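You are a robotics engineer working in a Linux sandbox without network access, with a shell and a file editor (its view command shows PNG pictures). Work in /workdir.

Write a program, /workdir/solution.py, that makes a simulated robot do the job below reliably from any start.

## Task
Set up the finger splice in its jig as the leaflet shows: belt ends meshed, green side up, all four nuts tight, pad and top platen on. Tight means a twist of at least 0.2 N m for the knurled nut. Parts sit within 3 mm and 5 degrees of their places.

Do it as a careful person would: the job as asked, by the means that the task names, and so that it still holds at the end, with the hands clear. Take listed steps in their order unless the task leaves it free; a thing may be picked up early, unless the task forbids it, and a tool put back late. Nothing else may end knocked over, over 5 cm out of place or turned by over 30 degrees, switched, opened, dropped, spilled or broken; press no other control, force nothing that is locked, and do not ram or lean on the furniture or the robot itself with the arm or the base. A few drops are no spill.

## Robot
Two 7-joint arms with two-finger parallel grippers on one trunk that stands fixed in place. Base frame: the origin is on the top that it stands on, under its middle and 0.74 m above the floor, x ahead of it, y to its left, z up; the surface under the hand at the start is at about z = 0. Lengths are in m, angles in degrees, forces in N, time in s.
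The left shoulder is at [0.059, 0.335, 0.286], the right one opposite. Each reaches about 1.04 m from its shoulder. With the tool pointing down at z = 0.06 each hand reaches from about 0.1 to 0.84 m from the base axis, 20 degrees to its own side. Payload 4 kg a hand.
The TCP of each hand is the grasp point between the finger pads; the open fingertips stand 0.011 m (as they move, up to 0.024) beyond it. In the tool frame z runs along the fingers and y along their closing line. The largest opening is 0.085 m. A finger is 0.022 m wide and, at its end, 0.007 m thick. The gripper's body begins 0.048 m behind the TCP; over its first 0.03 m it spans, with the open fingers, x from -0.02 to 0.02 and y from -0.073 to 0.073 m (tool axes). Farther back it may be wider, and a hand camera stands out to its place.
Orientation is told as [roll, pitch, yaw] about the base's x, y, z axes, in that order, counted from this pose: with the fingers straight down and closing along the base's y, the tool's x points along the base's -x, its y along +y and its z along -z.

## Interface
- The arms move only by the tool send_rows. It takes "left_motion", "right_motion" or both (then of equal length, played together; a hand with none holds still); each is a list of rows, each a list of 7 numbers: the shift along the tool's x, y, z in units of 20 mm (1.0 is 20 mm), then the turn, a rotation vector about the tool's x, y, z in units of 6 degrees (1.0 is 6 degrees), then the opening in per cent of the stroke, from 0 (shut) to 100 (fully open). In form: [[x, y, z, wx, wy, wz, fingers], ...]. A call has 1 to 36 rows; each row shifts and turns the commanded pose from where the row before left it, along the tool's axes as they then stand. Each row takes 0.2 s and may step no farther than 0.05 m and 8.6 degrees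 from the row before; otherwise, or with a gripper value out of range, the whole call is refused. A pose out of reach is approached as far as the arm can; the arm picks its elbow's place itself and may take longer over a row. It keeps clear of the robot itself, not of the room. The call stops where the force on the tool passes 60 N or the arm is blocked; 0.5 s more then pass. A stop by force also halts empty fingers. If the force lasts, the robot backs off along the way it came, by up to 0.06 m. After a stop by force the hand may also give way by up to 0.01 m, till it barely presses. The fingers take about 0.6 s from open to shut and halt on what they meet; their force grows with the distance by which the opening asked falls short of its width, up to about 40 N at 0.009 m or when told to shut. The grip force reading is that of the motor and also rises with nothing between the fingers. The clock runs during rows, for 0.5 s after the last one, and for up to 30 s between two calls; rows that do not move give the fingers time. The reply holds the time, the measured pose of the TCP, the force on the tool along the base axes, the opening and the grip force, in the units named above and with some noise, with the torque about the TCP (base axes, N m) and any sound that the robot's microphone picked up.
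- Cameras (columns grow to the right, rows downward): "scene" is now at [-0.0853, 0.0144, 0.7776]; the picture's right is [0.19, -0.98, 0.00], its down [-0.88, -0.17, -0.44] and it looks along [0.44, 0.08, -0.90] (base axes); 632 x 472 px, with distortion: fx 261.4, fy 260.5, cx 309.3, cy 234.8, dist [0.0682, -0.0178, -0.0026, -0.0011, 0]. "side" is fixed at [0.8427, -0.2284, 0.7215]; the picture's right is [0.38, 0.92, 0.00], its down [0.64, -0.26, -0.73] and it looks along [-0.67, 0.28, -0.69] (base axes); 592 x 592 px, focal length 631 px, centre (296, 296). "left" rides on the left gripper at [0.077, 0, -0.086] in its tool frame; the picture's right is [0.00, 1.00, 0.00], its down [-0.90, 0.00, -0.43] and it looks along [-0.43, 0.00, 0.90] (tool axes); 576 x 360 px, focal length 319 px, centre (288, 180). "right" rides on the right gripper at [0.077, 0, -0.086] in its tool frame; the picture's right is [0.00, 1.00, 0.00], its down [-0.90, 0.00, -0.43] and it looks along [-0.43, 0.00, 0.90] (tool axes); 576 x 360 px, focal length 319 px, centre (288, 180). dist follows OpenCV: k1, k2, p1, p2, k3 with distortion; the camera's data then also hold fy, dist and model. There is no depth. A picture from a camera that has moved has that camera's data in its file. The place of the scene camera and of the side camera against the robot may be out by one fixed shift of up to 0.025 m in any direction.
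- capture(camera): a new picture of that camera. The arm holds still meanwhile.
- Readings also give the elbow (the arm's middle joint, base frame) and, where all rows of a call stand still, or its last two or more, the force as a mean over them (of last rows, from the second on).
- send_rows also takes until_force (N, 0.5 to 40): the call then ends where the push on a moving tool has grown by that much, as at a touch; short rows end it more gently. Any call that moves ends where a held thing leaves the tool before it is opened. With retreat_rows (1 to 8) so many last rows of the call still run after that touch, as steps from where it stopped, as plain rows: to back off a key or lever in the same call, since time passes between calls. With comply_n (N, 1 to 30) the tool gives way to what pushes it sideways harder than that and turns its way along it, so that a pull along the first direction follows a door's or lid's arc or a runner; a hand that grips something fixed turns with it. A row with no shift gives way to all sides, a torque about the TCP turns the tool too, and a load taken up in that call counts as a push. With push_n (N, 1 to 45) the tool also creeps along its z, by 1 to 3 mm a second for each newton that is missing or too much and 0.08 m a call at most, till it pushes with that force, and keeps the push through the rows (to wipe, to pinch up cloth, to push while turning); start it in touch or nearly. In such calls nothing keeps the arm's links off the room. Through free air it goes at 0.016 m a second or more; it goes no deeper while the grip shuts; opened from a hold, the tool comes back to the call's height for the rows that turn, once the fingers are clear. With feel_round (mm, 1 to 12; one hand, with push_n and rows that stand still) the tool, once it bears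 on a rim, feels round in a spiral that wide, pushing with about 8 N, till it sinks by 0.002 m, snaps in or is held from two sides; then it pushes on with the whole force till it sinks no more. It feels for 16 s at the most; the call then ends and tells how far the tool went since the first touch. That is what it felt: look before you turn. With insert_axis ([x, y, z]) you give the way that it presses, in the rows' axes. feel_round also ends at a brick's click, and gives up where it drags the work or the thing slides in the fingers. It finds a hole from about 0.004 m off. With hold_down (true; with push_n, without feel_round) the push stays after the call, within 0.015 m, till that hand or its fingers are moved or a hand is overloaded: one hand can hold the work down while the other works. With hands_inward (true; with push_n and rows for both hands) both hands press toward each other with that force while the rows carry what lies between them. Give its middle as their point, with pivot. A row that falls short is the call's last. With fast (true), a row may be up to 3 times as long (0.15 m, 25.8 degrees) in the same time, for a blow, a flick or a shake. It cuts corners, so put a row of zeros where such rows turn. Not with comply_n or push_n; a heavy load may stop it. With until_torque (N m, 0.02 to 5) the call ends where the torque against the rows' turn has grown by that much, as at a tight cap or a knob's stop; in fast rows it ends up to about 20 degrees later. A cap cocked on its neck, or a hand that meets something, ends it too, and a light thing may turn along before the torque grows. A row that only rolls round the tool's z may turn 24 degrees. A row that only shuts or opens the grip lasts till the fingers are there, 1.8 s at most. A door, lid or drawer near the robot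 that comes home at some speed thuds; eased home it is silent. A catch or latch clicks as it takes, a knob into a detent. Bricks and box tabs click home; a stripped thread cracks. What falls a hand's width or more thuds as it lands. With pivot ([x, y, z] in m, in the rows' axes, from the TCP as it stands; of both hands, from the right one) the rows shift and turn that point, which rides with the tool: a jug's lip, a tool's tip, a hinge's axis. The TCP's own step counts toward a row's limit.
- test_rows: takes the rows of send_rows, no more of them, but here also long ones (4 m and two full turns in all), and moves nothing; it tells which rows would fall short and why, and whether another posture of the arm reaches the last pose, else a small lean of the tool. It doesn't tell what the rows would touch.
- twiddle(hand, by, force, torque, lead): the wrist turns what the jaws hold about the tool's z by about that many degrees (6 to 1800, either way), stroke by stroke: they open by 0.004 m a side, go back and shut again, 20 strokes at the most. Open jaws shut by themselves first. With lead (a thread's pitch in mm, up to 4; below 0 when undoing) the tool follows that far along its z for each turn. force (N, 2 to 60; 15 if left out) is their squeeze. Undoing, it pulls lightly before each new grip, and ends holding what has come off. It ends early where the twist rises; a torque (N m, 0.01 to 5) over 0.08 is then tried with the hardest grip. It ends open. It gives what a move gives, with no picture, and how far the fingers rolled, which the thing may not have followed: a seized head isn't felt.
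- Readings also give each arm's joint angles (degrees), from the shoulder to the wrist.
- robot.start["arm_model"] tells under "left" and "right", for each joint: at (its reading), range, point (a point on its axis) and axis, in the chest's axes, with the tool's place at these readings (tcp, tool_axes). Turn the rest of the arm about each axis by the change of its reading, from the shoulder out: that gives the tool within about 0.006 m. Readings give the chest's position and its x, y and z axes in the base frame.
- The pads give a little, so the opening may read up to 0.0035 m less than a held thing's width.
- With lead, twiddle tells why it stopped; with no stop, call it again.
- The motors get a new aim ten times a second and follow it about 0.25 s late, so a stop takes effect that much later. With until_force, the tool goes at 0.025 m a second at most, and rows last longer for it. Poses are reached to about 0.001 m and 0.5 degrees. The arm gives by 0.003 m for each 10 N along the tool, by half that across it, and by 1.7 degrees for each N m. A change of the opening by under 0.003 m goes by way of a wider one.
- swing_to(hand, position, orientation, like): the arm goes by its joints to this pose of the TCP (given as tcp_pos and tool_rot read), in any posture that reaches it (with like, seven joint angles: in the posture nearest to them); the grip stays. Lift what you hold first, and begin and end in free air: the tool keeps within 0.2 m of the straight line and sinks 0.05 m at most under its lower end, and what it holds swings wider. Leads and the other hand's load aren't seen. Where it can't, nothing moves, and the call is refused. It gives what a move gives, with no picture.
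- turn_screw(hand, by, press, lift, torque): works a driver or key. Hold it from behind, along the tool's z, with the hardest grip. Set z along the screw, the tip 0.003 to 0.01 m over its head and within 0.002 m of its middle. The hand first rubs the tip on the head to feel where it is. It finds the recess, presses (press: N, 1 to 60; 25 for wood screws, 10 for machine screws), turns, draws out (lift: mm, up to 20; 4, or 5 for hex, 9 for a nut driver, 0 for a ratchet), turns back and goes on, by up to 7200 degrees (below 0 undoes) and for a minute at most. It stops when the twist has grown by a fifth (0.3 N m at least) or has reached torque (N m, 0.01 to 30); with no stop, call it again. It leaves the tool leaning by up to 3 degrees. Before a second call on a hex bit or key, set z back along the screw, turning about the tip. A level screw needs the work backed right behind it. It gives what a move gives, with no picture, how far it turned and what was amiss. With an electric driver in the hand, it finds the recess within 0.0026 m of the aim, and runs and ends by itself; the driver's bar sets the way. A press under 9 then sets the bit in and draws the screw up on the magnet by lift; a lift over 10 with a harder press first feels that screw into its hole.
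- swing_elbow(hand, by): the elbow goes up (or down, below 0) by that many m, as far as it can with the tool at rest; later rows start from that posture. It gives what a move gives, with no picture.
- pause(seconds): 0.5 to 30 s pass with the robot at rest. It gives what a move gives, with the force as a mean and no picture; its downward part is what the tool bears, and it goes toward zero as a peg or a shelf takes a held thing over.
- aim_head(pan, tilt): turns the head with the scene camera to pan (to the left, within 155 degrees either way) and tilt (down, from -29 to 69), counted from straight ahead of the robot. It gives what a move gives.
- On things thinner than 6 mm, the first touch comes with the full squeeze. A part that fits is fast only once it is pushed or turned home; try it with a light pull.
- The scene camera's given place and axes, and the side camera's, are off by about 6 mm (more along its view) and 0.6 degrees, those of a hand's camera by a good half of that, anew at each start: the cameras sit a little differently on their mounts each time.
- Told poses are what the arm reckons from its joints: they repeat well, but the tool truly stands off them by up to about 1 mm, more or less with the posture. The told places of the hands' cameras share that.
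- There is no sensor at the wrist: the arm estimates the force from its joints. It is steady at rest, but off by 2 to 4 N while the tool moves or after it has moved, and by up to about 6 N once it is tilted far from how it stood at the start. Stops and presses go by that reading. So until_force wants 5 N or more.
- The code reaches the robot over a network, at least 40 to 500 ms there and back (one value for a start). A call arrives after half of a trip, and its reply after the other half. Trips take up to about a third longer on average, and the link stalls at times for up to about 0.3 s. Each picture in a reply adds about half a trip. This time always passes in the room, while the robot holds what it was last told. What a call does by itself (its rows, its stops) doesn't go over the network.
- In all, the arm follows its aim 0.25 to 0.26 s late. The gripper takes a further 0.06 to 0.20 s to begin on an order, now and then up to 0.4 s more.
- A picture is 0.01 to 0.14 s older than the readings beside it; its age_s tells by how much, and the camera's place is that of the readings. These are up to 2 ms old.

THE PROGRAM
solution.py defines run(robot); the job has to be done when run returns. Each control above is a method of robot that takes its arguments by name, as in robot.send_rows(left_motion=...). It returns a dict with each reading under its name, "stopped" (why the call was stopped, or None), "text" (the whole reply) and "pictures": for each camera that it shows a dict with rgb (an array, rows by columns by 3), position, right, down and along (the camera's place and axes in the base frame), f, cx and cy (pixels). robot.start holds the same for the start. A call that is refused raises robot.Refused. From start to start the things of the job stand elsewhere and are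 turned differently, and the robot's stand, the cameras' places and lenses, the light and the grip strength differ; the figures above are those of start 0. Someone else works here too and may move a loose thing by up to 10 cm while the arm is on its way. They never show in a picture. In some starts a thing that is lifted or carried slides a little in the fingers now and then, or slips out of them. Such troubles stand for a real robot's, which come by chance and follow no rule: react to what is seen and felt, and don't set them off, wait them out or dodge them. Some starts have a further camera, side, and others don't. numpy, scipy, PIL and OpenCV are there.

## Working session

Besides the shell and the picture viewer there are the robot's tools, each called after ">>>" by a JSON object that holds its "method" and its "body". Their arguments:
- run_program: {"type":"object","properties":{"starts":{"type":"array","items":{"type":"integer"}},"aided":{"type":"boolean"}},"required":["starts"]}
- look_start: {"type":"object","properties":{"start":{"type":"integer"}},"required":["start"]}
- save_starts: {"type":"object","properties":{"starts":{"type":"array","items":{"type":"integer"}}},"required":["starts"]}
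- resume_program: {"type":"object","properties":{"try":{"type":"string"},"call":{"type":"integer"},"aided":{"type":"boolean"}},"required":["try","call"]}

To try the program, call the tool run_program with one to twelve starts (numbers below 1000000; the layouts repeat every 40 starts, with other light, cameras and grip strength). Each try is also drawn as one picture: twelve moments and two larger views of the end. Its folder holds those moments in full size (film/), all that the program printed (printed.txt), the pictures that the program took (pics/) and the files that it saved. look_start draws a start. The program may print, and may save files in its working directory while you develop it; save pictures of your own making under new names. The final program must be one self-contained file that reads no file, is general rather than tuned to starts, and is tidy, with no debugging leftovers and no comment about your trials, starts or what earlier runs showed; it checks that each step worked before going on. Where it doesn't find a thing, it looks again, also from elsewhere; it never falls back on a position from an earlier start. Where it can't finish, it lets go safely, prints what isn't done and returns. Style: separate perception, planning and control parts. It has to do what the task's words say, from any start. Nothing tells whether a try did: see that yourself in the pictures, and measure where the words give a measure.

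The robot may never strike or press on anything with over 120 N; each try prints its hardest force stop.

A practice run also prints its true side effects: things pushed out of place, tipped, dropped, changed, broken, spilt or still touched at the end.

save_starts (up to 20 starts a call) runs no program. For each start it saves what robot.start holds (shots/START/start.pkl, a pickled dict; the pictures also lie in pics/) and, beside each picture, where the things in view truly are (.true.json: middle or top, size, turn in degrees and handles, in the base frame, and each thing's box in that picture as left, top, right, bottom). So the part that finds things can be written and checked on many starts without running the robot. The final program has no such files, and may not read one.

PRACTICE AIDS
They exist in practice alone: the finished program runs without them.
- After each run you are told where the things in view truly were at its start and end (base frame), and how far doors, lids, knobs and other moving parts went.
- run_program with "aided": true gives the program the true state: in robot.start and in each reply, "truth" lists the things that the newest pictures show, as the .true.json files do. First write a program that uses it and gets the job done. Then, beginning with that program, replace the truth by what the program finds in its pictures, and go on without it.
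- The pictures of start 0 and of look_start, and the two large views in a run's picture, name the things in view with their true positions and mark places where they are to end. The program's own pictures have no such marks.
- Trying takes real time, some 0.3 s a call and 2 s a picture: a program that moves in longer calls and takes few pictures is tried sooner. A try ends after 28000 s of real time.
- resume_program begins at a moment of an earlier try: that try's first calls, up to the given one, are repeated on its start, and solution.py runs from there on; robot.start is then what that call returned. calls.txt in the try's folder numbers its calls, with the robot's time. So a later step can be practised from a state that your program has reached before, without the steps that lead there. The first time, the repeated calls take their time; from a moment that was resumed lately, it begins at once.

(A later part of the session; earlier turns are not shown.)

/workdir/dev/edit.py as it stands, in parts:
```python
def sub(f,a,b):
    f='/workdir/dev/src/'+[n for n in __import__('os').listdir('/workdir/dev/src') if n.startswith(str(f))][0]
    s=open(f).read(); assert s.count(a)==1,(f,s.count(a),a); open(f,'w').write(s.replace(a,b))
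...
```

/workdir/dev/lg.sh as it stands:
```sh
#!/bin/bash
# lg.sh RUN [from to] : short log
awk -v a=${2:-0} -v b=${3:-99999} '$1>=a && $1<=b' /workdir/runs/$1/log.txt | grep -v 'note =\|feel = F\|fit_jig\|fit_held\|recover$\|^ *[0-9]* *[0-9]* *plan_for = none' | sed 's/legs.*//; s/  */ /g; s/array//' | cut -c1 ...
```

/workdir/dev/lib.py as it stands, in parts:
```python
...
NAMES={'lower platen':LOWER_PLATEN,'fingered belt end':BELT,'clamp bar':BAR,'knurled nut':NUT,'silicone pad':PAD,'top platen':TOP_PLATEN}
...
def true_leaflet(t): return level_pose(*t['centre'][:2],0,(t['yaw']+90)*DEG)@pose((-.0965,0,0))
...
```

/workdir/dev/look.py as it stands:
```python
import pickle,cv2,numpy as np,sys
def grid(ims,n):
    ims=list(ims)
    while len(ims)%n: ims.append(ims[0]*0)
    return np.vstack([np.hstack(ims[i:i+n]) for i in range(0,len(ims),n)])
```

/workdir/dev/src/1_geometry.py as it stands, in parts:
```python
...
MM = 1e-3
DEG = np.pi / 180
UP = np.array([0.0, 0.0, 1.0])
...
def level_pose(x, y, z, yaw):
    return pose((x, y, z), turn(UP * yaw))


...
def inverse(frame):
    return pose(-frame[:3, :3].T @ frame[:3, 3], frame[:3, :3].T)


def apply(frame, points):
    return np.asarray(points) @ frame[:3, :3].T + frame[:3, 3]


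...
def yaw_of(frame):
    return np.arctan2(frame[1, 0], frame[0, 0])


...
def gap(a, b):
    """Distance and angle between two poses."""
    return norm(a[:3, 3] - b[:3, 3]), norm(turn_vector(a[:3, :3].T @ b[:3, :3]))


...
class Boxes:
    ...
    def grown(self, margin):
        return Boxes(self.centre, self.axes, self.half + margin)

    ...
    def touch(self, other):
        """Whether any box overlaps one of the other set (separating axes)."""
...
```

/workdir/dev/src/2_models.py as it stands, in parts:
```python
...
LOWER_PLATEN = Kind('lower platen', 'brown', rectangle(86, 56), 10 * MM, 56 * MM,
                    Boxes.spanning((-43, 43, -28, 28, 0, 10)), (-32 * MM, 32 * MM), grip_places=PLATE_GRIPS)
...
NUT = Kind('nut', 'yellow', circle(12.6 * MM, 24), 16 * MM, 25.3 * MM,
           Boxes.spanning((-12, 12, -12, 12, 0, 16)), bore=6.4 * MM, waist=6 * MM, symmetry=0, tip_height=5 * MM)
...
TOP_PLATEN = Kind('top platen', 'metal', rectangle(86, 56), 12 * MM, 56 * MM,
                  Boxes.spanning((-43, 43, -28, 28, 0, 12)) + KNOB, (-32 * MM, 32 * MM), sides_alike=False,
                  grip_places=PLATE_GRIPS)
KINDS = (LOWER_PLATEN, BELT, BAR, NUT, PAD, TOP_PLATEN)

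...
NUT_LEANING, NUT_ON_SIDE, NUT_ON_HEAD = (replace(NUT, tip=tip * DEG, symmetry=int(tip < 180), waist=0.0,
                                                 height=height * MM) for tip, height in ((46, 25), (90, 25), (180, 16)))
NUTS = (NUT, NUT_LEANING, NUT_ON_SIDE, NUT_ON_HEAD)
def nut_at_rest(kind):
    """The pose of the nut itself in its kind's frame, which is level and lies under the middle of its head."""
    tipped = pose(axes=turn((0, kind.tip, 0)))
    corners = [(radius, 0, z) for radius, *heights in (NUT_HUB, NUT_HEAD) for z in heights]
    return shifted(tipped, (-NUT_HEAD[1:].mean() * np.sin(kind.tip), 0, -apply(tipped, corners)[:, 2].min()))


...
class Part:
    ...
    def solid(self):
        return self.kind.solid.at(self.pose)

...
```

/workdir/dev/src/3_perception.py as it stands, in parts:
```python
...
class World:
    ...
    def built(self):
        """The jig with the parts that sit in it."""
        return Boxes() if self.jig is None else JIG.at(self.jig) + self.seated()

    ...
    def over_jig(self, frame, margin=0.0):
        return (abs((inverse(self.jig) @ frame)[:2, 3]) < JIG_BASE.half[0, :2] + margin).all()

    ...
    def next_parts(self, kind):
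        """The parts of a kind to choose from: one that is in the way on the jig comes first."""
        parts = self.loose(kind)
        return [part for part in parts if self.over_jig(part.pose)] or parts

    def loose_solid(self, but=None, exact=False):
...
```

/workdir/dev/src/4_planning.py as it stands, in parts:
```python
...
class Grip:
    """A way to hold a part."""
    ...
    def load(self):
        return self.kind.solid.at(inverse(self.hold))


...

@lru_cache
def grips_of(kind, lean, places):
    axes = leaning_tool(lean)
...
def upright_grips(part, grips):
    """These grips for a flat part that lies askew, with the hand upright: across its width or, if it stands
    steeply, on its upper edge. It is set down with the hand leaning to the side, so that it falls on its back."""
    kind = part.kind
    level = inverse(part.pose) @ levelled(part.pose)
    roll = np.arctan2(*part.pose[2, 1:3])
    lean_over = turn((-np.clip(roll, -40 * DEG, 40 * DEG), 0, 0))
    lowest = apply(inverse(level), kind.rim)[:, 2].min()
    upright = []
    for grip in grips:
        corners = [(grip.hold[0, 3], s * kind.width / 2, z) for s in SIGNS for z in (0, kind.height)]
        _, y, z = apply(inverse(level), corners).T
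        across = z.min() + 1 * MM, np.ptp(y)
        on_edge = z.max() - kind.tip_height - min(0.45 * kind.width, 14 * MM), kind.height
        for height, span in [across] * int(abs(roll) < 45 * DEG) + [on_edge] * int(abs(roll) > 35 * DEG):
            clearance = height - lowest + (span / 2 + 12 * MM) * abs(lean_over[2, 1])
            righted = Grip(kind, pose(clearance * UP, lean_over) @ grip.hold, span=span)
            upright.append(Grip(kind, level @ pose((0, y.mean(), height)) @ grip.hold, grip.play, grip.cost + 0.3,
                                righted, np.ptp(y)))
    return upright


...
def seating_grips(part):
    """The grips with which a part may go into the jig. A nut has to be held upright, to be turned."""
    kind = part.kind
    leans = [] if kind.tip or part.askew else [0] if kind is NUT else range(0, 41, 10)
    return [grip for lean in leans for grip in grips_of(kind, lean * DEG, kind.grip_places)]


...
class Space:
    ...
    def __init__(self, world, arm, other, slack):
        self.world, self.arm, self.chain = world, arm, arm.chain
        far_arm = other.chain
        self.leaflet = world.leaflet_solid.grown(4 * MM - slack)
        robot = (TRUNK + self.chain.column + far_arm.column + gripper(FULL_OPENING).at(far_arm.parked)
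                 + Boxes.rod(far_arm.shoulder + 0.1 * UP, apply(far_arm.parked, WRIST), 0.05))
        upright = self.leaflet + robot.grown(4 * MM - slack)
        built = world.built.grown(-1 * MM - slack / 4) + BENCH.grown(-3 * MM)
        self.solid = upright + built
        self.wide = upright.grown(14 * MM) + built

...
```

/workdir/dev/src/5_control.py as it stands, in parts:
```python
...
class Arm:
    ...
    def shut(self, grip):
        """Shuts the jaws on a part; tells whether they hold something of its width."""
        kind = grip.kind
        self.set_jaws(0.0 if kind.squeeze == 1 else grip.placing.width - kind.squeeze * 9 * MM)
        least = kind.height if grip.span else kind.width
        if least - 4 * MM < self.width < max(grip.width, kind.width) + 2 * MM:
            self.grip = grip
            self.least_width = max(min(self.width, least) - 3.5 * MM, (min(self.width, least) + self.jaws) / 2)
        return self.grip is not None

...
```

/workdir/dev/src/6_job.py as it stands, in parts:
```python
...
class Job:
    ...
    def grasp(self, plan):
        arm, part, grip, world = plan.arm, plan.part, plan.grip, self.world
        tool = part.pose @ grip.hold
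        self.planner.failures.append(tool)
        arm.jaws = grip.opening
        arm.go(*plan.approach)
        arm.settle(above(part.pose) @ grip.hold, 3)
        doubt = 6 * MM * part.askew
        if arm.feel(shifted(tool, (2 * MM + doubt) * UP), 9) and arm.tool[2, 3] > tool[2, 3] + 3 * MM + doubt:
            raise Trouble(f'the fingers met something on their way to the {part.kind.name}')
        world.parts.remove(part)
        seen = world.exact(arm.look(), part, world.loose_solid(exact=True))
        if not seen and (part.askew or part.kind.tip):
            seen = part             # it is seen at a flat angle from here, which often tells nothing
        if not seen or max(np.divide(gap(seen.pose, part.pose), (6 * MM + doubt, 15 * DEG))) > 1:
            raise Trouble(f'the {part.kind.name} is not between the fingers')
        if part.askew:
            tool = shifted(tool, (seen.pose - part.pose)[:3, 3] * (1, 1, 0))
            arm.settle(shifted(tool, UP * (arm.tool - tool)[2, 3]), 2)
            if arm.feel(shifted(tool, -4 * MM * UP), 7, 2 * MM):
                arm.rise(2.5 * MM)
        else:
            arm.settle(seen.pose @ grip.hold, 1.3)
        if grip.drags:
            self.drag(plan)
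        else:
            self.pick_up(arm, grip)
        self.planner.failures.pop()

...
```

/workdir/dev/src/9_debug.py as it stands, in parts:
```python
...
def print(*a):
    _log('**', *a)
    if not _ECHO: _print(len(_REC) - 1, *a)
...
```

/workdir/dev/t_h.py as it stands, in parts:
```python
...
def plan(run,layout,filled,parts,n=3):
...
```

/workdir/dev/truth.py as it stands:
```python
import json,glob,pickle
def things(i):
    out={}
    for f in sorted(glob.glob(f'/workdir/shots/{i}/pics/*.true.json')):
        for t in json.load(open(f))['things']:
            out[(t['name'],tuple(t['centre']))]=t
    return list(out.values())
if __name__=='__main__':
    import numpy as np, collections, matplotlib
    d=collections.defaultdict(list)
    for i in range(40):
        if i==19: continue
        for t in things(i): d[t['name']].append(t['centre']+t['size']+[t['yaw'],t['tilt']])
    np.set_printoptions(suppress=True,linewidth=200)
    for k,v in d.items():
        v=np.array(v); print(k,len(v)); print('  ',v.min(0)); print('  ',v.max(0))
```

View /tmp/a.png

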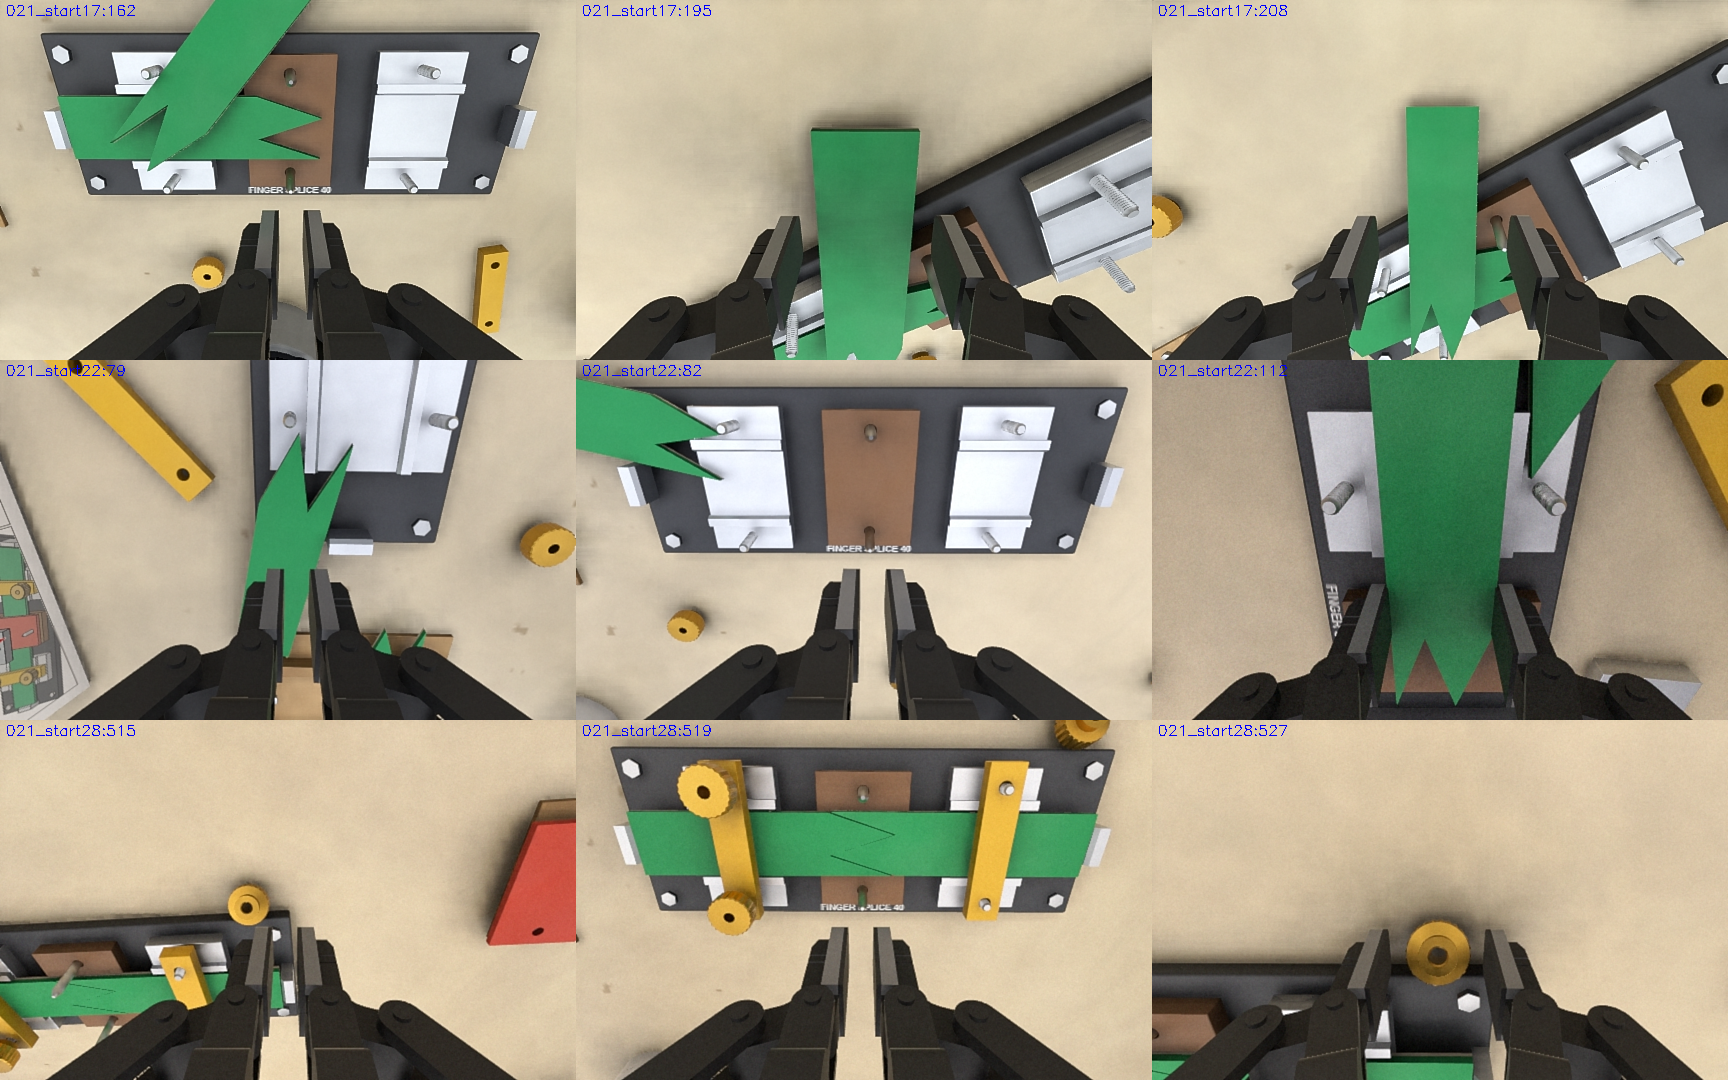

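```bash
cd /workdir/dev; cat t_rail.py | head -40; cat replay.py; cat t_h.py; cat t_g.py; sed -n '/^ *19[5-9] /p;/^ *20[0-4] /p' ../runs/021_start17/log.txt | cut -c1-200
```

```text
from lib import *
import replay
out=[]
for name,n,side,mount,belt in (('011_start0',129,'right',(-1.6,-3.2,1.1,-.1,-.16,-.06),(217.5,270.4,-89.4)),('011_start1',128,'left',None,(269.1,220.2,-90.3))):
    rec=replay.load(name); p=replay.with_rgb(rec[n][2])['pictures'][side]
    if mount is None:
        l=[l for l in open(f'../runs/{name}/printed.txt') if 'measure_camera = left' in l][0]; v=[float(x) for x in re.findall(r'-?\d+\.\d*',l.split('left')[1])[:6]]; mount=v
    view=View(p,None,small_pose(spread_of(*mount)))
    B=level_pose(belt[0]*MM,belt[1]*MM,.014,belt[2]*DEG)
    x,y=np.meshgrid(np.arange(-100,100,.25),np.arange(-45,45,.25)); px=view.project(apply(B,np.dstack([x,y,0*x])*MM)).astype(np.float32)
    im=cv2.remap(view.rgb[:,:,::-1],px,None,cv2.INTER_LINEAR)
    for t in range(-90,100,10): cv2.line(im,(int((t+100)*4),0),(int((t+100)*4),14),(0,0,255),1); cv2.putText(im,str(t),(int((t+100)*4)-8,28),0,.35,(0,0,255))
    out.append(im)
cv2.imwrite('/tmp/a.png',np.vstack(out))
"""python3 replay.py TRY : runs the current sources on the recorded replies of a try."""
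import sys,glob,pickle,re,cv2,numpy as np
class Done(BaseException): pass
def load(name):
    d=f'/workdir/runs/{name}'; rec=pickle.load(open(d+'/rec.pkl','rb'))
    files=sorted(glob.glob(d+'/pics/*.png'),key=lambda f:int(re.search(r'/(\d+)_\w+\.png',f).group(1)))
    first=[f for f in files if '/000_' in f]; rest=[f for f in files if '/000_' not in f]
    for n,(c,k,r) in enumerate(rec):
        if isinstance(r,dict):
            for cam,p in r.get('pictures',{}).items():
                p['file']=d+f'/pics/000_{cam}.png' if n==0 else rest.pop(0); assert cam in p['file']
    return rec
def with_rgb(r):
    r=dict(r); r['pictures']={c:dict(p,rgb=cv2.imread(p['file'])[:,:,::-1].copy()) for c,p in r.get('pictures',{}).items()}; return r
class Replay:
    replay=True
    class Refused(Exception): pass
    def __init__(s,name,upto=10**9): s.rec=load(name); s.start=with_rgb(s.rec[0][2]); s.n=0; s.upto=upto
    def __getattr__(s,name):
        def call(**k):
            s.n+=1
            if s.n>=len(s.rec) or s.n>s.upto or s.rec[s.n][0]!=name: raise Done(f'replay ends at {s.n}: {name}')
            r=s.rec[s.n][2]
            if isinstance(r,str): raise s.Refused(r)
            return with_rgb(r)
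        return call
def state(name,upto,debug=False,src=None):
    """Globals and job of the try's own program, stopped before call upto+1."""
    G={'__name__':'__main__','ECHO':debug}; text=open(src or f'/workdir/runs/{name}/solution.py').read()
    exec(compile(text if debug else text.split('# ---- development only')[0],'sol','exec'),G)
    R=Replay(name,upto); job=G['Job'](G['_Proxy'](R) if debug else R)
    try: job.do()
    except (Done,G["Trouble"],G["GivingUp"]) as e: print(e)
    return G,job,R
if __name__=='__main__':
    state(sys.argv[1],int(sys.argv[2]) if sys.argv[2:] else 10**9,True,'/workdir/solution.py')
from views import *
import t_plan
def plan(run,layout,filled,parts,n=3):
    st=pickle.load(open(f'/workdir/shots/{layout}/start.pkl','rb')); w=world_of(run,filled)
    arms=[t_plan.FakeArm(st,h) for h in('left','right')]; P=Planner(w,arms); w.clutter=lambda *a:0.
    for a in arms: a.go(line(a.tool,a.chain.raised(a.tool,.37))); a.go(sum(P.space(a).route(a.chain.parked),[])); a.parked=True
    view=View(st['pictures']['scene'],told_camera(st['pictures']['scene']))
    for kind,v in parts:
        part=Part(kind,pose(np.array(v[:3])*MM,Rotation.from_euler('xyz',v[3:],degrees=True).as_matrix())); w.parts=[part]
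        t=time.time(); ps=list(itertools.islice(P.fetch_plans(arms,[part],w.seats[filled],view),n)); print(kind.name,v,f'{time.time()-t:.1f}s')
        for p in ps:
            tool=part.pose@p.grip.hold; end=p.goal@p.grip.placing.hold
            print('  ',p.arm.side,'x',round(p.grip.hold[0,3]*1e3),'tips',apply(tool,finger_reach(p.grip.width)*UP)*1000,'dir',tool[:3,2],'span',p.grip.span and round(p.grip.span*1e3),p.grip.play,'end',apply(end,finger_reach(p.grip.placing.width)*UP)[2].round(3),end[:3,2])
from views import *
def test(run,filled,ns,ims,known=()):
    for n in ns:
        w=world_of(run,filled); v=view_of(run,n); t=time.time(); w.note(v,v.aim,0.25)
        ps=w.loose(w.mislaid); print(run,n,f'{time.time()-t:.1f}s',[(list(map(float,show6(p.pose))),p.blur) for p in ps])
        im=big(v,.85)
        for p in ps: draw(im,v,part_edges(p.kind),p.pose,.85,(0,0,255) if not p.blur else (255,0,0))
        cv2.putText(im,f'{run}:{n}',(5,15),0,.5,(255,0,0),1); ims.append(im)
195   315   exact = (array([-0.1, -0.1, -0.6,  0.1,  0.2, -0.1]), 0)
196   318   feel = False [-0.2  0.3  0.9]
197   319   shut = True 0.04
198   321   feel = False [-0.9 -0.5 -0.7]
200   322   fit_held = [-0.6  0.   3.2 -0.  -0.4  0.1] 0.97 58
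201   326   feel = True [ 0.7 -0.1 17.4]
204   330  work_on ===== belt end real 511
```

```bash
cd /workdir/dev; cat src/1_geometry.py | sed -n 1,177p
```

```text
"""Sets up a finger splice in its jig, in the leaflet's order: lower platen, two meshed belt ends,
two clamp bars, four nuts, pad, top platen.

Parts of this file: geometry, models, perception, planning, control, the job.
Lengths are in m, angles in radians. A pose is a 4 x 4 matrix, in the base frame unless said otherwise.
"""
import collections
import contextlib
import itertools
import re
from dataclasses import dataclass, replace
from functools import cached_property, lru_cache

import cv2
import numpy as np
from scipy.ndimage import gaussian_filter1d, map_coordinates
from scipy.optimize import least_squares
from scipy.spatial.transform import Rotation

# ======================================================================================================
# Geometry
# ======================================================================================================

MM = 1e-3
DEG = np.pi / 180
UP = np.array([0.0, 0.0, 1.0])
POINTING_DOWN = np.diag([-1.0, 1.0, -1.0])
norm = np.linalg.norm


def turn(vector):
    """Rotation matrix of a rotation vector."""
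    return cv2.Rodrigues(np.array(vector, float))[0]


def turn_vector(matrix):
    return cv2.Rodrigues(np.array(matrix))[0].ravel()


def pose(position=(0, 0, 0), axes=None):
    result = np.eye(4)
    result[:3, 3] = position
    if axes is not None:
        result[:3, :3] = axes
    return result


def level_pose(x, y, z, yaw):
    return pose((x, y, z), turn(UP * yaw))


def small_pose(values):
    """Pose from a shift and a rotation vector."""
    return pose(values[:3], turn(values[3:]))


def inverse(frame):
    return pose(-frame[:3, :3].T @ frame[:3, 3], frame[:3, :3].T)


def apply(frame, points):
    return np.asarray(points) @ frame[:3, :3].T + frame[:3, 3]


def shifted(frame, shift):
    return pose(frame[:3, 3] + shift, frame[:3, :3])


def yaw_of(frame):
    return np.arctan2(frame[1, 0], frame[0, 0])


def levelled(frame):
    return level_pose(*frame[:3, 3], yaw_of(frame))


def slope_of(frame):
    """Angle between a frame's z axis and the vertical line."""
    return np.arccos(min(1.0, abs(frame[2, 2])))


def gap(a, b):
    """Distance and angle between two poses."""
    return norm(a[:3, 3] - b[:3, 3]), norm(turn_vector(a[:3, :3].T @ b[:3, :3]))


def wrapped(angle):
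    return (angle + np.pi) % (2 * np.pi) - np.pi


def ramp(value, zero, one):
    return np.clip((value - zero) / (one - zero), 0, 1)


def line(start, end, step=45 * MM, angle=8 * DEG):
    """Poses on the straight way from start (left out) to end."""
    shift = end[:3, 3] - start[:3, 3]
    spin = turn_vector(end[:3, :3] @ start[:3, :3].T)
    count = max(1, int(np.ceil(max(norm(shift) / step, norm(spin) / angle))))
    return [pose(start[:3, 3] + shift * k, turn(spin * k) @ start[:3, :3])
            for k in np.arange(1, count + 1) / count]


class Boxes:
    """A set of oriented boxes."""

    def __init__(self, centre=(), axes=(), half=()):
        self.centre = np.reshape(centre, (-1, 3))
        self.axes = np.reshape(axes, (-1, 3, 3))
        self.half = np.reshape(half, (-1, 3))

    @classmethod
    def spanning(cls, *spans):
        """Upright boxes, each given in mm as (x from, x to, y from, y to, z from, z to)."""
        spans = np.reshape(spans, (-1, 3, 2)) * MM
        return cls(spans.mean(2), [np.eye(3)] * len(spans), abs(spans[..., 1] - spans[..., 0]) / 2)

    @classmethod
    def rod(cls, start, end, radius):
        along = (end - start) / norm(end - start)
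        across = np.cross(along, np.eye(3)[np.argmin(abs(along))])
        across /= norm(across)
        axes = np.column_stack([across, np.cross(along, across), along])
        return cls((start + end) / 2, axes, (radius, radius, norm(end - start) / 2 + radius / 2))

    @classmethod
    def post(cls, x, y, radius, height):
        """An upright cylinder, as an octagon."""
        slab = cls((0, 0, height / 2), np.eye(3), (radius, 0.42 * radius, height / 2))
        return slab.at(*[level_pose(x, y, 0, k * 45 * DEG) for k in range(4)])

    def __add__(self, other):
        return Boxes(np.vstack([self.centre, other.centre]), np.vstack([self.axes, other.axes]),
                     np.vstack([self.half, other.half]))

    def at(self, *frames):
        """A copy of the set in each of these frames."""
        frames = np.array(frames)
        centre = np.einsum('fij,bj->fbi', frames[:, :3, :3], self.centre) + frames[:, None, :3, 3]
        axes = frames[:, None, :3, :3] @ self.axes
        return Boxes(centre, axes, np.tile(self.half, (len(frames), 1)))

    def grown(self, margin):
        return Boxes(self.centre, self.axes, self.half + margin)

    def in_front(self, eye):
        """A small copy close to the eye, which hides all that is seen before or behind the set."""
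        return Boxes(eye + 0.1 * (self.centre - eye), self.axes, 0.1 * self.half)

    def contain(self, points):
        """Whether any of the points lies in a box."""
        return bool((abs((points - self.centre[:, None]) @ self.axes) < self.half[:, None]).all(2).any())

    def hide(self, eye, points):
        """For each point, whether a box lies between it and the eye."""
        hidden = np.zeros(len(points), bool)
        for centre, axes, half in zip(self.centre, self.axes, self.half):
            start, way = (eye - centre) @ axes, (points - eye) @ axes + 1e-12
            near, far = (-half * np.sign(way) - start) / way, (half * np.sign(way) - start) / way
            hidden |= np.maximum(near.max(1), 0) < np.minimum(far.min(1), 1)
        return hidden

    def touch(self, other):
        """Whether any box overlaps one of the other set (separating axes)."""
        reach = [(abs(boxes.axes) * boxes.half[:, None]).sum(2) for boxes in (self, other)]
        near = abs(self.centre[:, None] - other.centre) < reach[0][:, None] + reach[1]
        i, j = np.nonzero(near.all(2))
        if not len(i):
            return False
        a, b = self.axes[i].transpose(0, 2, 1), other.axes[j].transpose(0, 2, 1)
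        tests = np.concatenate([a, b, np.cross(a[:, :, None], b[:, None]).reshape(-1, 9, 3)], 1)
        size = sum((abs(tests @ boxes.axes[k]) * boxes.half[k][:, None]).sum(2)
                   for boxes, k in ((self, i), (other, j)))
        apart = abs(np.einsum('ptx,px->pt', tests, self.centre[i] - other.centre[j]))
        return bool((apart <= size + 1e-9).all(1).any())
```

```bash
cd /workdir/dev; python3 - <<'E'
import json,glob,numpy as np
t=json.load(open('/workdir/shots/3/pics/000_scene.true.json'))
print(json.dumps(t)[:1800])
E
cat t_plan.py | head -60
```

```text
{"time_s": 0.0, "things": [{"name": "lower platen", "centre": [0.047, 0.111, 0.005], "size": [0.056, 0.086, 0.01], "yaw": 47.0, "tilt": 0, "foot_top_z": [0.0, 0.01], "box": [241, 307, 285, 352]}, {"name": "fingered belt end", "centre": [0.168, 0.37, 0.017], "size": [0.159, 0.04, 0.005], "yaw": -90.0, "tilt": 0, "foot_top_z": [0.014, 0.019], "box": [139, 259, 197, 280]}, {"name": "fingered belt end", "centre": [0.242, 0.37, 0.017], "size": [0.159, 0.04, 0.005], "yaw": -90.0, "tilt": 0, "foot_top_z": [0.014, 0.019], "box": [137, 231, 204, 251]}, {"name": "clamp bar", "centre": [0.38, 0.241, 0.005], "size": [0.02, 0.096, 0.01], "yaw": -38.0, "tilt": 0, "foot_top_z": [0.0, 0.01], "box": [219, 189, 248, 215]}, {"name": "clamp bar", "centre": [0.337, -0.033, 0.005], "size": [0.02, 0.096, 0.01], "yaw": -19.0, "tilt": 0, "foot_top_z": [0.0, 0.01], "box": [314, 213, 350, 233]}, {"name": "silicone pad", "centre": [0.29, -0.23, 0.015], "size": [0.056, 0.086, 0.005], "yaw": -90.0, "tilt": 0, "foot_top_z": [0.012, 0.017], "box": [396, 227, 420, 259]}, {"name": "top platen", "centre": [0.085, -0.09, 0.019], "size": [0.056, 0.086, 0.038], "yaw": 2.0, "tilt": 0, "foot_top_z": [0.0, 0.038], "box": [331, 306, 370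, 333]}, {"name": "knurled nut", "centre": [0.358, 0.408, 0.008], "size": [0.026, 0.026, 0.016], "yaw": 126.0, "tilt": 0, "foot_top_z": [0.0, 0.016], "box": [165, 197, 175, 207]}, {"name": "knurled nut", "centre": [0.297, 0.471, 0.008], "size": [0.026, 0.026, 0.016], "yaw": -143.0, "tilt": 0, "foot_top_z": [0.0, 0.016], "box": [133, 215, 145, 225]}, {"name": "knurled nut", "centre": [0.2, -0.15, 0.008], "size": [0.026, 0.026, 0.016], "yaw": 26.0, "tilt": 0, "foot_top_z": [0.0, 0.016], "box": [370, 268, 382, 279]}, {"name": "knurled nut", "centre": [0.253, -0.308, 0.008], "size": 
from lib import *
import sys
JIGS=pickle.load(open('jigs.pkl','rb'))
class FakeArm:
    def __init__(s,st,side):
        s.side=side; s.chain=Chain(st['arm_model'][side],pose(st['chest position'],np.transpose(st['chest axes'])))
        s.joints=s.chain.zero; s.tool=s.chain.tool; s.width=.085; s.parked=False
    @property
    def body(s): return gripper(s.width)
    def elbow_up(s):
        for k in range(60):
            T,pts,ax=s.chain.forward(s.joints); J=np.hstack([np.cross(ax,T[:3,3]-pts),ax]); n=np.linalg.svd(J.T)[2][-1]
            g=(np.cross(ax[:3],pts[3]-pts[:3])[:,2]*n[:3]).sum()
            if abs(g)<2e-3: break
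            t=s.chain.follow(s.joints+n*np.sign(g)*.05,[s.tool])
            if t is None: break
            s.joints=t[-1]
    def go(s,path):
        t=s.chain.follow(s.joints,path)
        if t is None: print('  stuck',(s.joints/DEG).round()); return
        s.joints=t[-1]; s.tool=path[-1]; s.parked=False
import os
VERB=os.environ.get('V')
def why(P,parts,seat,view):
    stops=P.free_stops(seat,view); print('  WHY',seat.kind.name,'seat',(P.world.jig@seat.pose)[:2,3],'stops',len(stops),np.unique(np.round([s[:2,3] for s in stops],2),axis=0).tolist())
    for arm in P.arms:
        S=P.space(arm); print('   ',arm.side,(arm.joints/DEG).round())
        for part in parts: print('      ',part.pose[:2,3],[sum(np.isfinite(S.grasp(part,g)[0]) for g in grips_of(part.kind,l*DEG,part.kind.grip_places+part.kind.spare_places)).item() for l in range(0,61,10)])
def run(i,seed=None):
    st=pickle.load(open(f'/workdir/shots/{i}/start.pkl','rb')); T=things(i); w=World(); w.jig=JIGS[i]
    w.leaflet=true_leaflet([t for t in T if t['name']=='leaflet'][0]); w.parts=[true_part(t) for t in T if t['name'] in NAMES]
    w.clutter=lambda *a:0.
    pic_=st['pictures']['scene']; view=View(pic_,told_camera(pic_)); f=find_jig(view,w.jig[:2,3],.06); sh=w.jig[:3,3]-f[:3,3]
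    view=View(pic_,shifted(view.camera,sh))
    arms=[FakeArm(st,h) for h in('left','right')]; P=Planner(w,arms); out=[]
    def park(a):
        if a.parked: return
        r=P.space(a).route(a.chain.parked)
        if r is None: out.append('NOPARK'); return
        a.go(sum(r,[])); a.parked=True
    for a in arms:
        a.go(line(a.tool,a.chain.raised(a.tool,.37))); park(a)
    t0=time.time(); worst=0
    for seat in w.seats:
        for k in range(3):
            [a.elbow_up() for a in arms]; parts=w.loose(seat.kind); t1=time.time()
            if not parts: out.append('none'); break
            p=next(P.direct_plans(arms,parts,seat),None) or next(P.fetch_plans(arms,parts,seat,view),None); worst=max(worst,time.time()-t1)
            if p is None and VERB: why(P,parts,seat,view)
            if p is None: out.append(f'FAIL {seat.kind.name} {[(q.pose[:2,3],round(yaw_of(q.pose)/DEG)) for q in parts]}'); break
            for a in arms:
                if a is not p.arm: park(a)
            p.arm.go(p.path); p.arm.go(line(p.arm.tool,above(p.goal)@p.grip.hold)); p.arm.width=seat.kind.width+.008
            lean=round(slope_of(p.grip.hold)/DEG); extra=round(p.grip.cost-4*lean*DEG,2)
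            out.append(p.arm.side[0]+('' if p.seated else 'F')+(f'{lean}' if lean else '')+(f'+{extra}' if extra>.01 else '')+(f'~{len(p.approach)}' if len(p.approach)>1 else '')+('^' if max(f[2,3] for f in p.path[len(sum(p.approach,[])):])>.15 else ''))
            if p.seated: w.parts.remove(p.part); break
            p.part.pose=p.goal
        seat.filled=True
    for a in arms: park(a)
    print(i,' '.join(out),f'| {time.time()-t0:.0f}s worst {worst:.1f}',[(a.joints[[0,2,4]]/DEG).round() for a in arms],flush=True)
```

```bash
cd /workdir/dev; python3 - <<'E'
from lib import *
JIGS=pickle.load(open('jigs.pkl','rb'))
for i in range(40):
    if i==19: continue
    T=things(i); L=true_leaflet([t for t in T if t['name']=='leaflet'][0])
    xs=[(apply(inverse(L),t['centre'])[0],t['name'][:8]) for t in T if t['name'] in NAMES]
    print(i,'leaf',(L[:2,3]*1000).round(),round(yaw_of(L)/DEG),'jigyaw',round(yaw_of(JIGS[i])/DEG),'jig in leaf',(apply(inverse(L),JIGS[i][:3,3])[:2]*1000).round(),'max x',round(max(xs)[0]*1000),max(xs)[1], sorted({t['name'] for t in T if t['name'] not in NAMES}) if i<3 else '')
E
```

```text
0 leaf [461. -86.] -3 jigyaw 90 jig in leaf [-198.   55.] max x -50 knurled  ['green belting coil', 'leaflet']
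1 leaf [ 540. -100.] -6 jigyaw 90 jig in leaf [-224.    5.] max x -84 top plat ['leaflet']
2 leaf [539.  47.] -4 jigyaw 90 jig in leaf [-221.  -31.] max x -63 knurled  ['leaflet']
3 leaf [426. -52.] 6 jigyaw 89 jig in leaf [-195.  155.] max x -15 clamp ba 
4 leaf [517.   6.] 5 jigyaw 90 jig in leaf [-192.   92.] max x -47 knurled  
5 leaf [481.  28.] 3 jigyaw 89 jig in leaf [-216.  -37.] max x 36 lower pl 
6 leaf [485.   8.] -13 jigyaw 90 jig in leaf [-157.  -65.] max x -17 silicone 
7 leaf [510. -43.] -2 jigyaw 90 jig in leaf [-195.   68.] max x -58 knurled  
8 leaf [494.   7.] 0 jigyaw 89 jig in leaf [-176.  124.] max x -37 knurled  
9 leaf [ 509. -372.] 1 jigyaw 90 jig in leaf [-191.  105.] max x -65 knurled  
10 leaf [516.  99.] 7 jigyaw 90 jig in leaf [-193.   56.] max x 23 knurled  
11 leaf [ 522. -240.] 11 jigyaw 90 jig in leaf [-179.  157.] max x 11 clamp ba 
12 leaf [543.  57.] 1 jigyaw 90 jig in leaf [-225.  -24.] max x -79 knurled  
13 leaf [517.  29.] -3 jigyaw 91 jig in leaf [-198.  -60.] max x 34 clamp ba 
14 leaf [482. 234.] -3 jigyaw 90 jig in leaf [-212.  -63.] max x -45 top plat 
15 leaf [455.  41.] -15 jigyaw 89 jig in leaf [-131.  -48.] max x 99 knurled  
16 leaf [471. 234.] -17 jigyaw 89 jig in leaf [-117. -144.] max x 71 lower pl 
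17 leaf [435. -94.] -5 jigyaw 90 jig in leaf [-221.   54.] max x -79 top plat 
18 leaf [524.  99.] -5 jigyaw 90 jig in leaf [-198.  -88.] max x 36 clamp ba 
20 leaf [451. -43.] -3 jigyaw 90 jig in leaf [-231.  -39.] max x -57 lower pl 
21 leaf [504. -23.] -12 jigyaw 90 jig in leaf [-193.   14.] max x 3 knurled  
22 leaf [520. 103.] 2 jigyaw 90 jig in leaf [-206.  -65.] max x -82 clamp ba 
23 leaf [415. -14.] 2 jigyaw 90 jig in leaf [-198.  -50.] max x 17 clamp ba 
24 leaf [ 510. -127.] 3 jigyaw 90 jig in leaf [-190.   66.] max x 34 knurled  
25 leaf [ 528. -102.] 1 jigyaw 90 jig in leaf [-210.  -16.] max x -29 clamp ba 
26 leaf [546.  98.] 1 jigyaw 90 jig in leaf [-229.  -14.] max x -118 clamp ba 
27 leaf [529.  48.] 8 jigyaw 90 jig in leaf [-215.   11.] max x 4 knurled  
28 leaf [526. 266.] -1 jigyaw 90 jig in leaf [-206. -138.] max x 13 knurled  
29 leaf [546.  33.] 1 jigyaw 89 jig in leaf [-230.   -0.] max x -70 clamp ba 
30 leaf [472. -58.] -10 jigyaw 90 jig in leaf [-150.  -38.] max x -16 clamp ba 
31 leaf [ 436. -125.] -5 jigyaw 90 jig in leaf [-178.   90.] max x 6 knurled  
32 leaf [507.  42.] 0 jigyaw 90 jig in leaf [-190. -112.] max x -86 knurled  
33 leaf [ 503. -193.] -88 jigyaw 1 jig in leaf [-223.   84.] max x -72 knurled  
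34 leaf [ 514. -214.] 0 jigyaw 90 jig in leaf [-196.   92.] max x 14 lower pl 
35 leaf [511.  35.] 0 jigyaw 91 jig in leaf [-194.   -4.] max x -74 lower pl 
36 leaf [470.  93.] 8 jigyaw 90 jig in leaf [-146.   58.] max x -73 knurled  
37 leaf [ 596. -207.] -89 jigyaw 0 jig in leaf [-237.  -10.] max x -100 top plat 
38 leaf [542. -32.] -4 jigyaw 90 jig in leaf [-229.   46.] max x 17 knurled  
39 leaf [502.  64.] -1 jigyaw 90 jig in leaf [-183.  -43.] max x -72 clamp ba 
```

```bash
cd /workdir/dev; ./lg.sh 021_start28 534 700 130 | head -70; ./lg.sh 021_start3 1052 1090 150 | head; ./lg.sh 021_start14 598 640 150 | head;  ./lg.sh 021_start16 316 345 150 | head; cat edit.py
```

```text
534 836 exact = (([ 5.5, -6.6, -11.1, 0.7, -14.1, -0.1]), 0)
534 836 work_on ===== nut real 1141
536 836 plan_for = left FETCH [390.6 8.5 6.9 0.7 -14.1 -0.1] lean 0 play 0.007 at [ 0. 0. 29.] 
540 839 plan_for = left FETCH [385.2 4.4 1.4 0.2 19.9 0. ] lean 0 play 0.007 at [ 0. 0. 29.] 
543 848 exact = (([ 3.4, -0.7, 3.2, -1.8, -10.2, 0.2]), 0)
546 853 shut = True 0.0256
551 863 feel = True [0. 0.1 5.2]
554 867 work_on ===== nut real 1178
555 867 plan_for = left seat [397. 5.1 7. 0. 0. -0.3] lean 0 play 0.007 at [ 0. 0. 29.] 
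559 869 plan_for = left FETCH [388.9 5.6 -0. 0. 0. 16.2] 90 lean 30 play 0.007 at [11. 0. 28.] 
564 874 plan_for = left FETCH [126.8 241.3 0. 0. 0. 0. ] lean 40 play 0.007 at [ 8. -2. 31.] 
569 888 plan_for = left FETCH [127.2 240.9 -0. 0. 0. 0. ] lean 40 play 0.007 at [ 8. -2. 31.] 
572 894 exact = (([ 0.9, 0.2, -0. , 0. , 0. , 0. ]), 0)
574 896 shut = True 0.0256
582 908 feel = True [ 0.5 0. 14.3]
585 912 work_on ===== nut real 1242
586 912 plan_for = left seat [200.3 9.5 0.5 0. 0. 60. ] lean 0 play 0.007 at [ 0. 0. 29.] 
589 915 plan_for = left seat [202. 13.4 -0. -0. -0. 0. ] lean 0 play 0.007 at [ 0. 0. 29.] 
592 921 exact = (([-0.3, 0.6, 0. , -0. , 0. , 0. ]), 0)
594 924 shut = True 0.0252
597 926 INJECT 5 9
599 930 ** Trying again: DROP nut.
600 932 > send_rows ['heard: thud, thud']
602 933 best_fit = [-0. 0. -3.4 -0. -0. 0. ] 0.16 5
602 933 nut_on = None
606 938 exact = None
609 945 work_on ===== nut real 1288
611 945 plan_for = left FETCH [388.4 4.6 0. 0. 0. -18.1] 46 lean 30 play 0.007 at [ 9. 0. 28.] 
623 963 exact = None
630 974 plan_for = left FETCH [389.7 7.1 6.4 -1.5 -18.2 -1.1] 46 lean 10 play 0.007 at [ 7. 0. 29.] 
634 984 plan_for = left seat [393.3 4.9 10. 0. 0. 0. ] lean 0 play 0.007 at [ 0. 0. 29.] 
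637 989 exact = None
637 989 ** Trying again: the nut is not between the fingers.
640 994 best_fit = [ 0. -0. -5. 0. -0. -0.] 0.19 10
640 994 nut_on = None
644 998 exact = None
647 1005 work_on ===== nut real 1367
649 1005 plan_for = left FETCH [388.7 4.8 0. 0. 0. -18. ] 46 lean 30 play 0.007 at [ 9. 0. 28.] 
654 1014 plan_for = left FETCH [388.5 4.6 0. -0. -0. -5.5] 46 lean 10 play 0.007 at [ 7. 0. 29.] 
659 1025 plan_for = left FETCH [397.3 7.9 9. 8.1 -20.3 -17.2] 46 lean 10 play 0.007 at [ 7. 0. 29.] 
662 1031 exact = (([ -5.2, -4.6, 2.8, -13.2, 17.5, -15.6]), 46)
662 1031 ** Trying again: the nut is not between the fingers.
665 1036 best_fit = [-0. 0. 2. -0. -0. 0.] 0.0 0
665 1036 nut_on = None
669 1039 exact = (([ 2.2, -10. , -18. , 0. , 0. , 0. ]), 0)
672 1045 work_on ===== nut real 1416
681 1057 exact = None
688 1068 plan_for = left FETCH [392.1 5.1 5.2 -7.9 -23.3 -19.6] 46 lean 10 play 0.007 at [ 7. 0. 29.] 
693 1078 plan_for = left FETCH [385.2 5.6 1.7 1.9 20. 0.4] lean 0 play 0.007 at [ 0. 0. 29.] 
697 1081 plan_for = left FETCH [393.6 5.9 1.7 3.5 -19.3 -4.1] 46 lean 30 play 0.007 at [ 9. 0. 28.] 
1052 1719 ** Trying again: DROP top platen.
1055 1722 best_fit = [-0. -0.1 2. -0.1 -0.4 -0.2] 0.11 6
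1055 1722 sits = False
1056 1722 exact = (([-10.1, 20.2, -14.5, 0.3, -7.9, 108.3]), 0)
1059 1727 work_on ===== top platen real 2176
1071 1749 exact = (([ 4.7, 46.8, 27.9, 6.1, -79.7, 112.8]), 0)
1073 1749 plan_for = left FETCH [162. 27. 47.9 6.1 -79.7 112.8] lean 79 play 0.007 at [-16. -26. 12.] 
1075 1758 exact = None
598 978 ** Trying again: DROP top platen.
601 980 best_fit = [-0. 0. 0.1 -0. -0. 0. ] 0.01 1
601 980 sits = False
602 980 exact = (([ 10.1, -9.6, 9.3, 7.8, 1.7, 168.7]), 0)
605 990 exact = (([ 0.8, -6.8, 10.3, 9.1, -0.5, 168.9]), 0)
605 990 work_on ===== top platen real 1391
614 1002 exact = (([ 0.6, -6.1, 10.8, 9.1, -0.5, -11.1]), 0)
618 1012 exact = (([ -8.2, -4.4, 10.2, 8. , 0.4, -11.1]), 0)
620 1012 plan_for = right FETCH [290.1 147.9 30.2 8. 0.4 -11.1] lean 8 play 0.007 at [-25. 2. 19.] 
622 1017 exact = (([-18.1, -7.9, 9.8, 8.5, 0.1, 168.7]), 0)
316 517 ** Trying again: DROP nut.
319 520 best_fit = [ 0. 0. 0. 0. 0. -0.] 0.0 0
319 520 nut_on = None
320 520 exact = (([ 2.7, -4.3, 0.5, -19.9, -4.3, 40.3]), 90)
323 525 exact = None
323 525 work_on ===== nut real 782
324 525 plan_for = left seat [352.8 2.5 18. 0. 0. 0. ] lean 0 play 0.007 at [ 0. 0. 29.] 
326 533 exact = (([ 2.6, -0.5, -8. , -0. , -0. , 139.7]), 90)
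337 547 exact = None
339 551 plan_for = left seat [352.8 2.5 18. 0. 0. 0. ] lean 0 play 0.007 at [ 0. 0. 29.] 
def sub(f,a,b):
    f='/workdir/dev/src/'+[n for n in __import__('os').listdir('/workdir/dev/src') if n.startswith(str(f))][0]
    s=open(f).read(); assert s.count(a)==1,(f,s.count(a),a); open(f,'w').write(s.replace(a,b))
def between(f,a,b,new):
    """replaces from a (included) up to b (left out)"""
    f='/workdir/dev/src/'+[n for n in __import__('os').listdir('/workdir/dev/src') if n.startswith(str(f))][0]
    s=open(f).read(); assert s.count(a)==1,(f,s.count(a),a); i=s.index(a); j=s.index(b,i) if b else len(s); open(f,'w').write(s[:i]+new+s[j:])
```

```bash
cd /workdir/dev; cp -r src src_021; python3 - <<'E'
from edit import *
sub(3,"""        return [part for part in parts if self.over_jig(part.pose)] or parts
""","""        built = self.built.grown(2 * MM)
        return [part for part in parts if self.over_jig(part.pose) or part.solid.touch(built)] or parts
""")
sub(4,"BENCH.grown(-3 * MM)","BENCH.grown(-3 * MM - slack)")
sub(2,"""KINDS = (LOWER_PLATEN,""","""KNOB_HEAD = replace(TOP_PLATEN, width=24 * MM, symmetry=0, tip_height=25 * MM)
KINDS = (LOWER_PLATEN,""")
sub(4,'''    kind = part.kind
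    if kind.tip:
        return [grip for righted in NUTS if 0 <= kind.tip - righted.tip < 91 * DEG
                for grip in righting_grips(kind, righted)]
    places = kind.grip_places + kind.spare_places
    grips = [grip for lean in range(0, 61, 10) for grip in grips_of(kind, lean * DEG, places)]
    return grips + upright_grips(part, grips) if part.askew and kind is not NUT else grips
''','''    kind = part.kind
    if kind.tip:
        return [grip for righted in NUTS if 0 <= kind.tip - righted.tip < 91 * DEG
                for grip in righting_grips(kind, righted)] + endwise_grips(kind)
    grips = leaning_grips(kind, kind.grip_places + kind.spare_places)
    if part.askew and kind is not NUT:
        grips += upright_grips(part, grips)
    if kind is TOP_PLATEN:
        grips += [replace(grip, kind=kind, span=KNOB_HEAD.width, cost=grip.cost + 0.6)
                  for grip in leaning_grips(KNOB_HEAD, (0.0,))]
    return grips
''')
sub(4,'''@lru_cache
def righting_grips(''','''def leaning_grips(kind, places, greatest_lean=60):
    return [grip for lean in range(0, greatest_lean + 1, 10) for grip in grips_of(kind, lean * DEG, places)]


def endwise_grips(kind):
    """Grips on the two ends of a nut that lies on its side, for where there is no room beside it."""
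    if kind is NUT_ON_HEAD:
        return []
    middle = apply(nut_at_rest(kind), NUT.height / 2 * UP)
    return [Grip(kind, level_pose(middle[0], 0, 2 * MM, 90 * DEG) @ grip.hold, 9 * MM, grip.cost + 4, span=NUT.height)
            for grip in leaning_grips(NUT_ON_SIDE, (0.0,), 40)]


@lru_cache
def righting_grips(''')
sub(4,'''    leans = [] if kind.tip or part.askew else [0] if kind is NUT else range(0, 41, 10)
    return [grip for lean in leans for grip in grips_of(kind, lean * DEG, kind.grip_places)]
''','''    return [] if kind.tip or part.askew else leaning_grips(kind, kind.grip_places, 0 if kind is NUT else 40)
''')
sub(5,"least = kind.height if grip.span else kind.width","least = min(kind.height, grip.span) if grip.span else kind.width")
sub(6,'''        if not seen or max(np.divide(gap(seen.pose, part.pose), (6 * MM + doubt, 15 * DEG))) > 1:
''','''        play = (12 * MM, np.pi) if part.askew else (6 * MM, 15 * DEG)
        if not seen or max(np.divide(gap(seen.pose, part.pose), play)) > 1:
''')
E
python3 - <<'E'
from t_h import *
plan('021_start14',14,10,[(TOP_PLATEN,(290.1,147.9,30.2,8,0.4,-11.1))],4)
plan('021_start3',3,10,[(TOP_PLATEN,(130,-9,5.5,0.3,-7.9,108.3))],4)
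plan('021_start16',16,5,[(NUT_ON_SIDE,(352.6,0.5,10,0,0,139.7))],4)
E
grep -n 'top platen\|nut' ../runs/021_start14/log.txt | tail -3 | cut -c1-200; ./lg.sh 021_start14 620 700 150 | head -20
```

```text
top platen (290.1, 147.9, 30.2, 8, 0.4, -11.1) 1.7s
   left x 0 tips [289.6  144.45  54.96] dir [ 0.02  0.14 -0.99] span 24 0.007 end 0.025 [ 0.  0. -1.]
   left x 0 tips [289.6  144.45  54.96] dir [ 0.02  0.14 -0.99] span 24 0.007 end 0.025 [ 0.  0. -1.]
   left x 0 tips [289.6  144.45  54.96] dir [ 0.02  0.14 -0.99] span 24 0.007 end 0.025 [ 0.  0. -1.]
   left x 0 tips [289.6  144.45  54.96] dir [ 0.02  0.14 -0.99] span 24 0.007 end 0.025 [ 0.  0. -1.]
top platen (130, -9, 5.5, 0.3, -7.9, 108.3) 4.2s
   right x 0 tips [131.2  -12.22  30.26] dir [-0.05  0.13 -0.99] span 24 0.007 end 0.025 [ 0.  0. -1.]
   right x 0 tips [131.2  -12.22  30.26] dir [-0.05  0.13 -0.99] span 24 0.007 end 0.025 [ 0.  0. -1.]
   left x 0 tips [131.2  -12.22  30.26] dir [-0.05  0.13 -0.99] span 24 0.007 end 0.025 [ 0.  0. -1.]
   right x 0 tips [131.2  -12.22  30.26] dir [-0.05  0.13 -0.99] span 24 0.007 end 0.025 [ 0.  0. -1.]
nut (352.6, 0.5, 10, 0, 0, 139.7) 0.4s
389:598   978  ** Trying again: DROP top platen.
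399:605   990  work_on ===== top platen real 1391
451:742  1215  ** Stopped, as no top platen was found in reach. Not done: top platen not in place.
620 1012 plan_for = right FETCH [290.1 147.9 30.2 8. 0.4 -11.1] lean 8 play 0.007 at [-25. 2. 19.] 
622 1017 exact = (([-18.1, -7.9, 9.8, 8.5, 0.1, 168.7]), 0)
```

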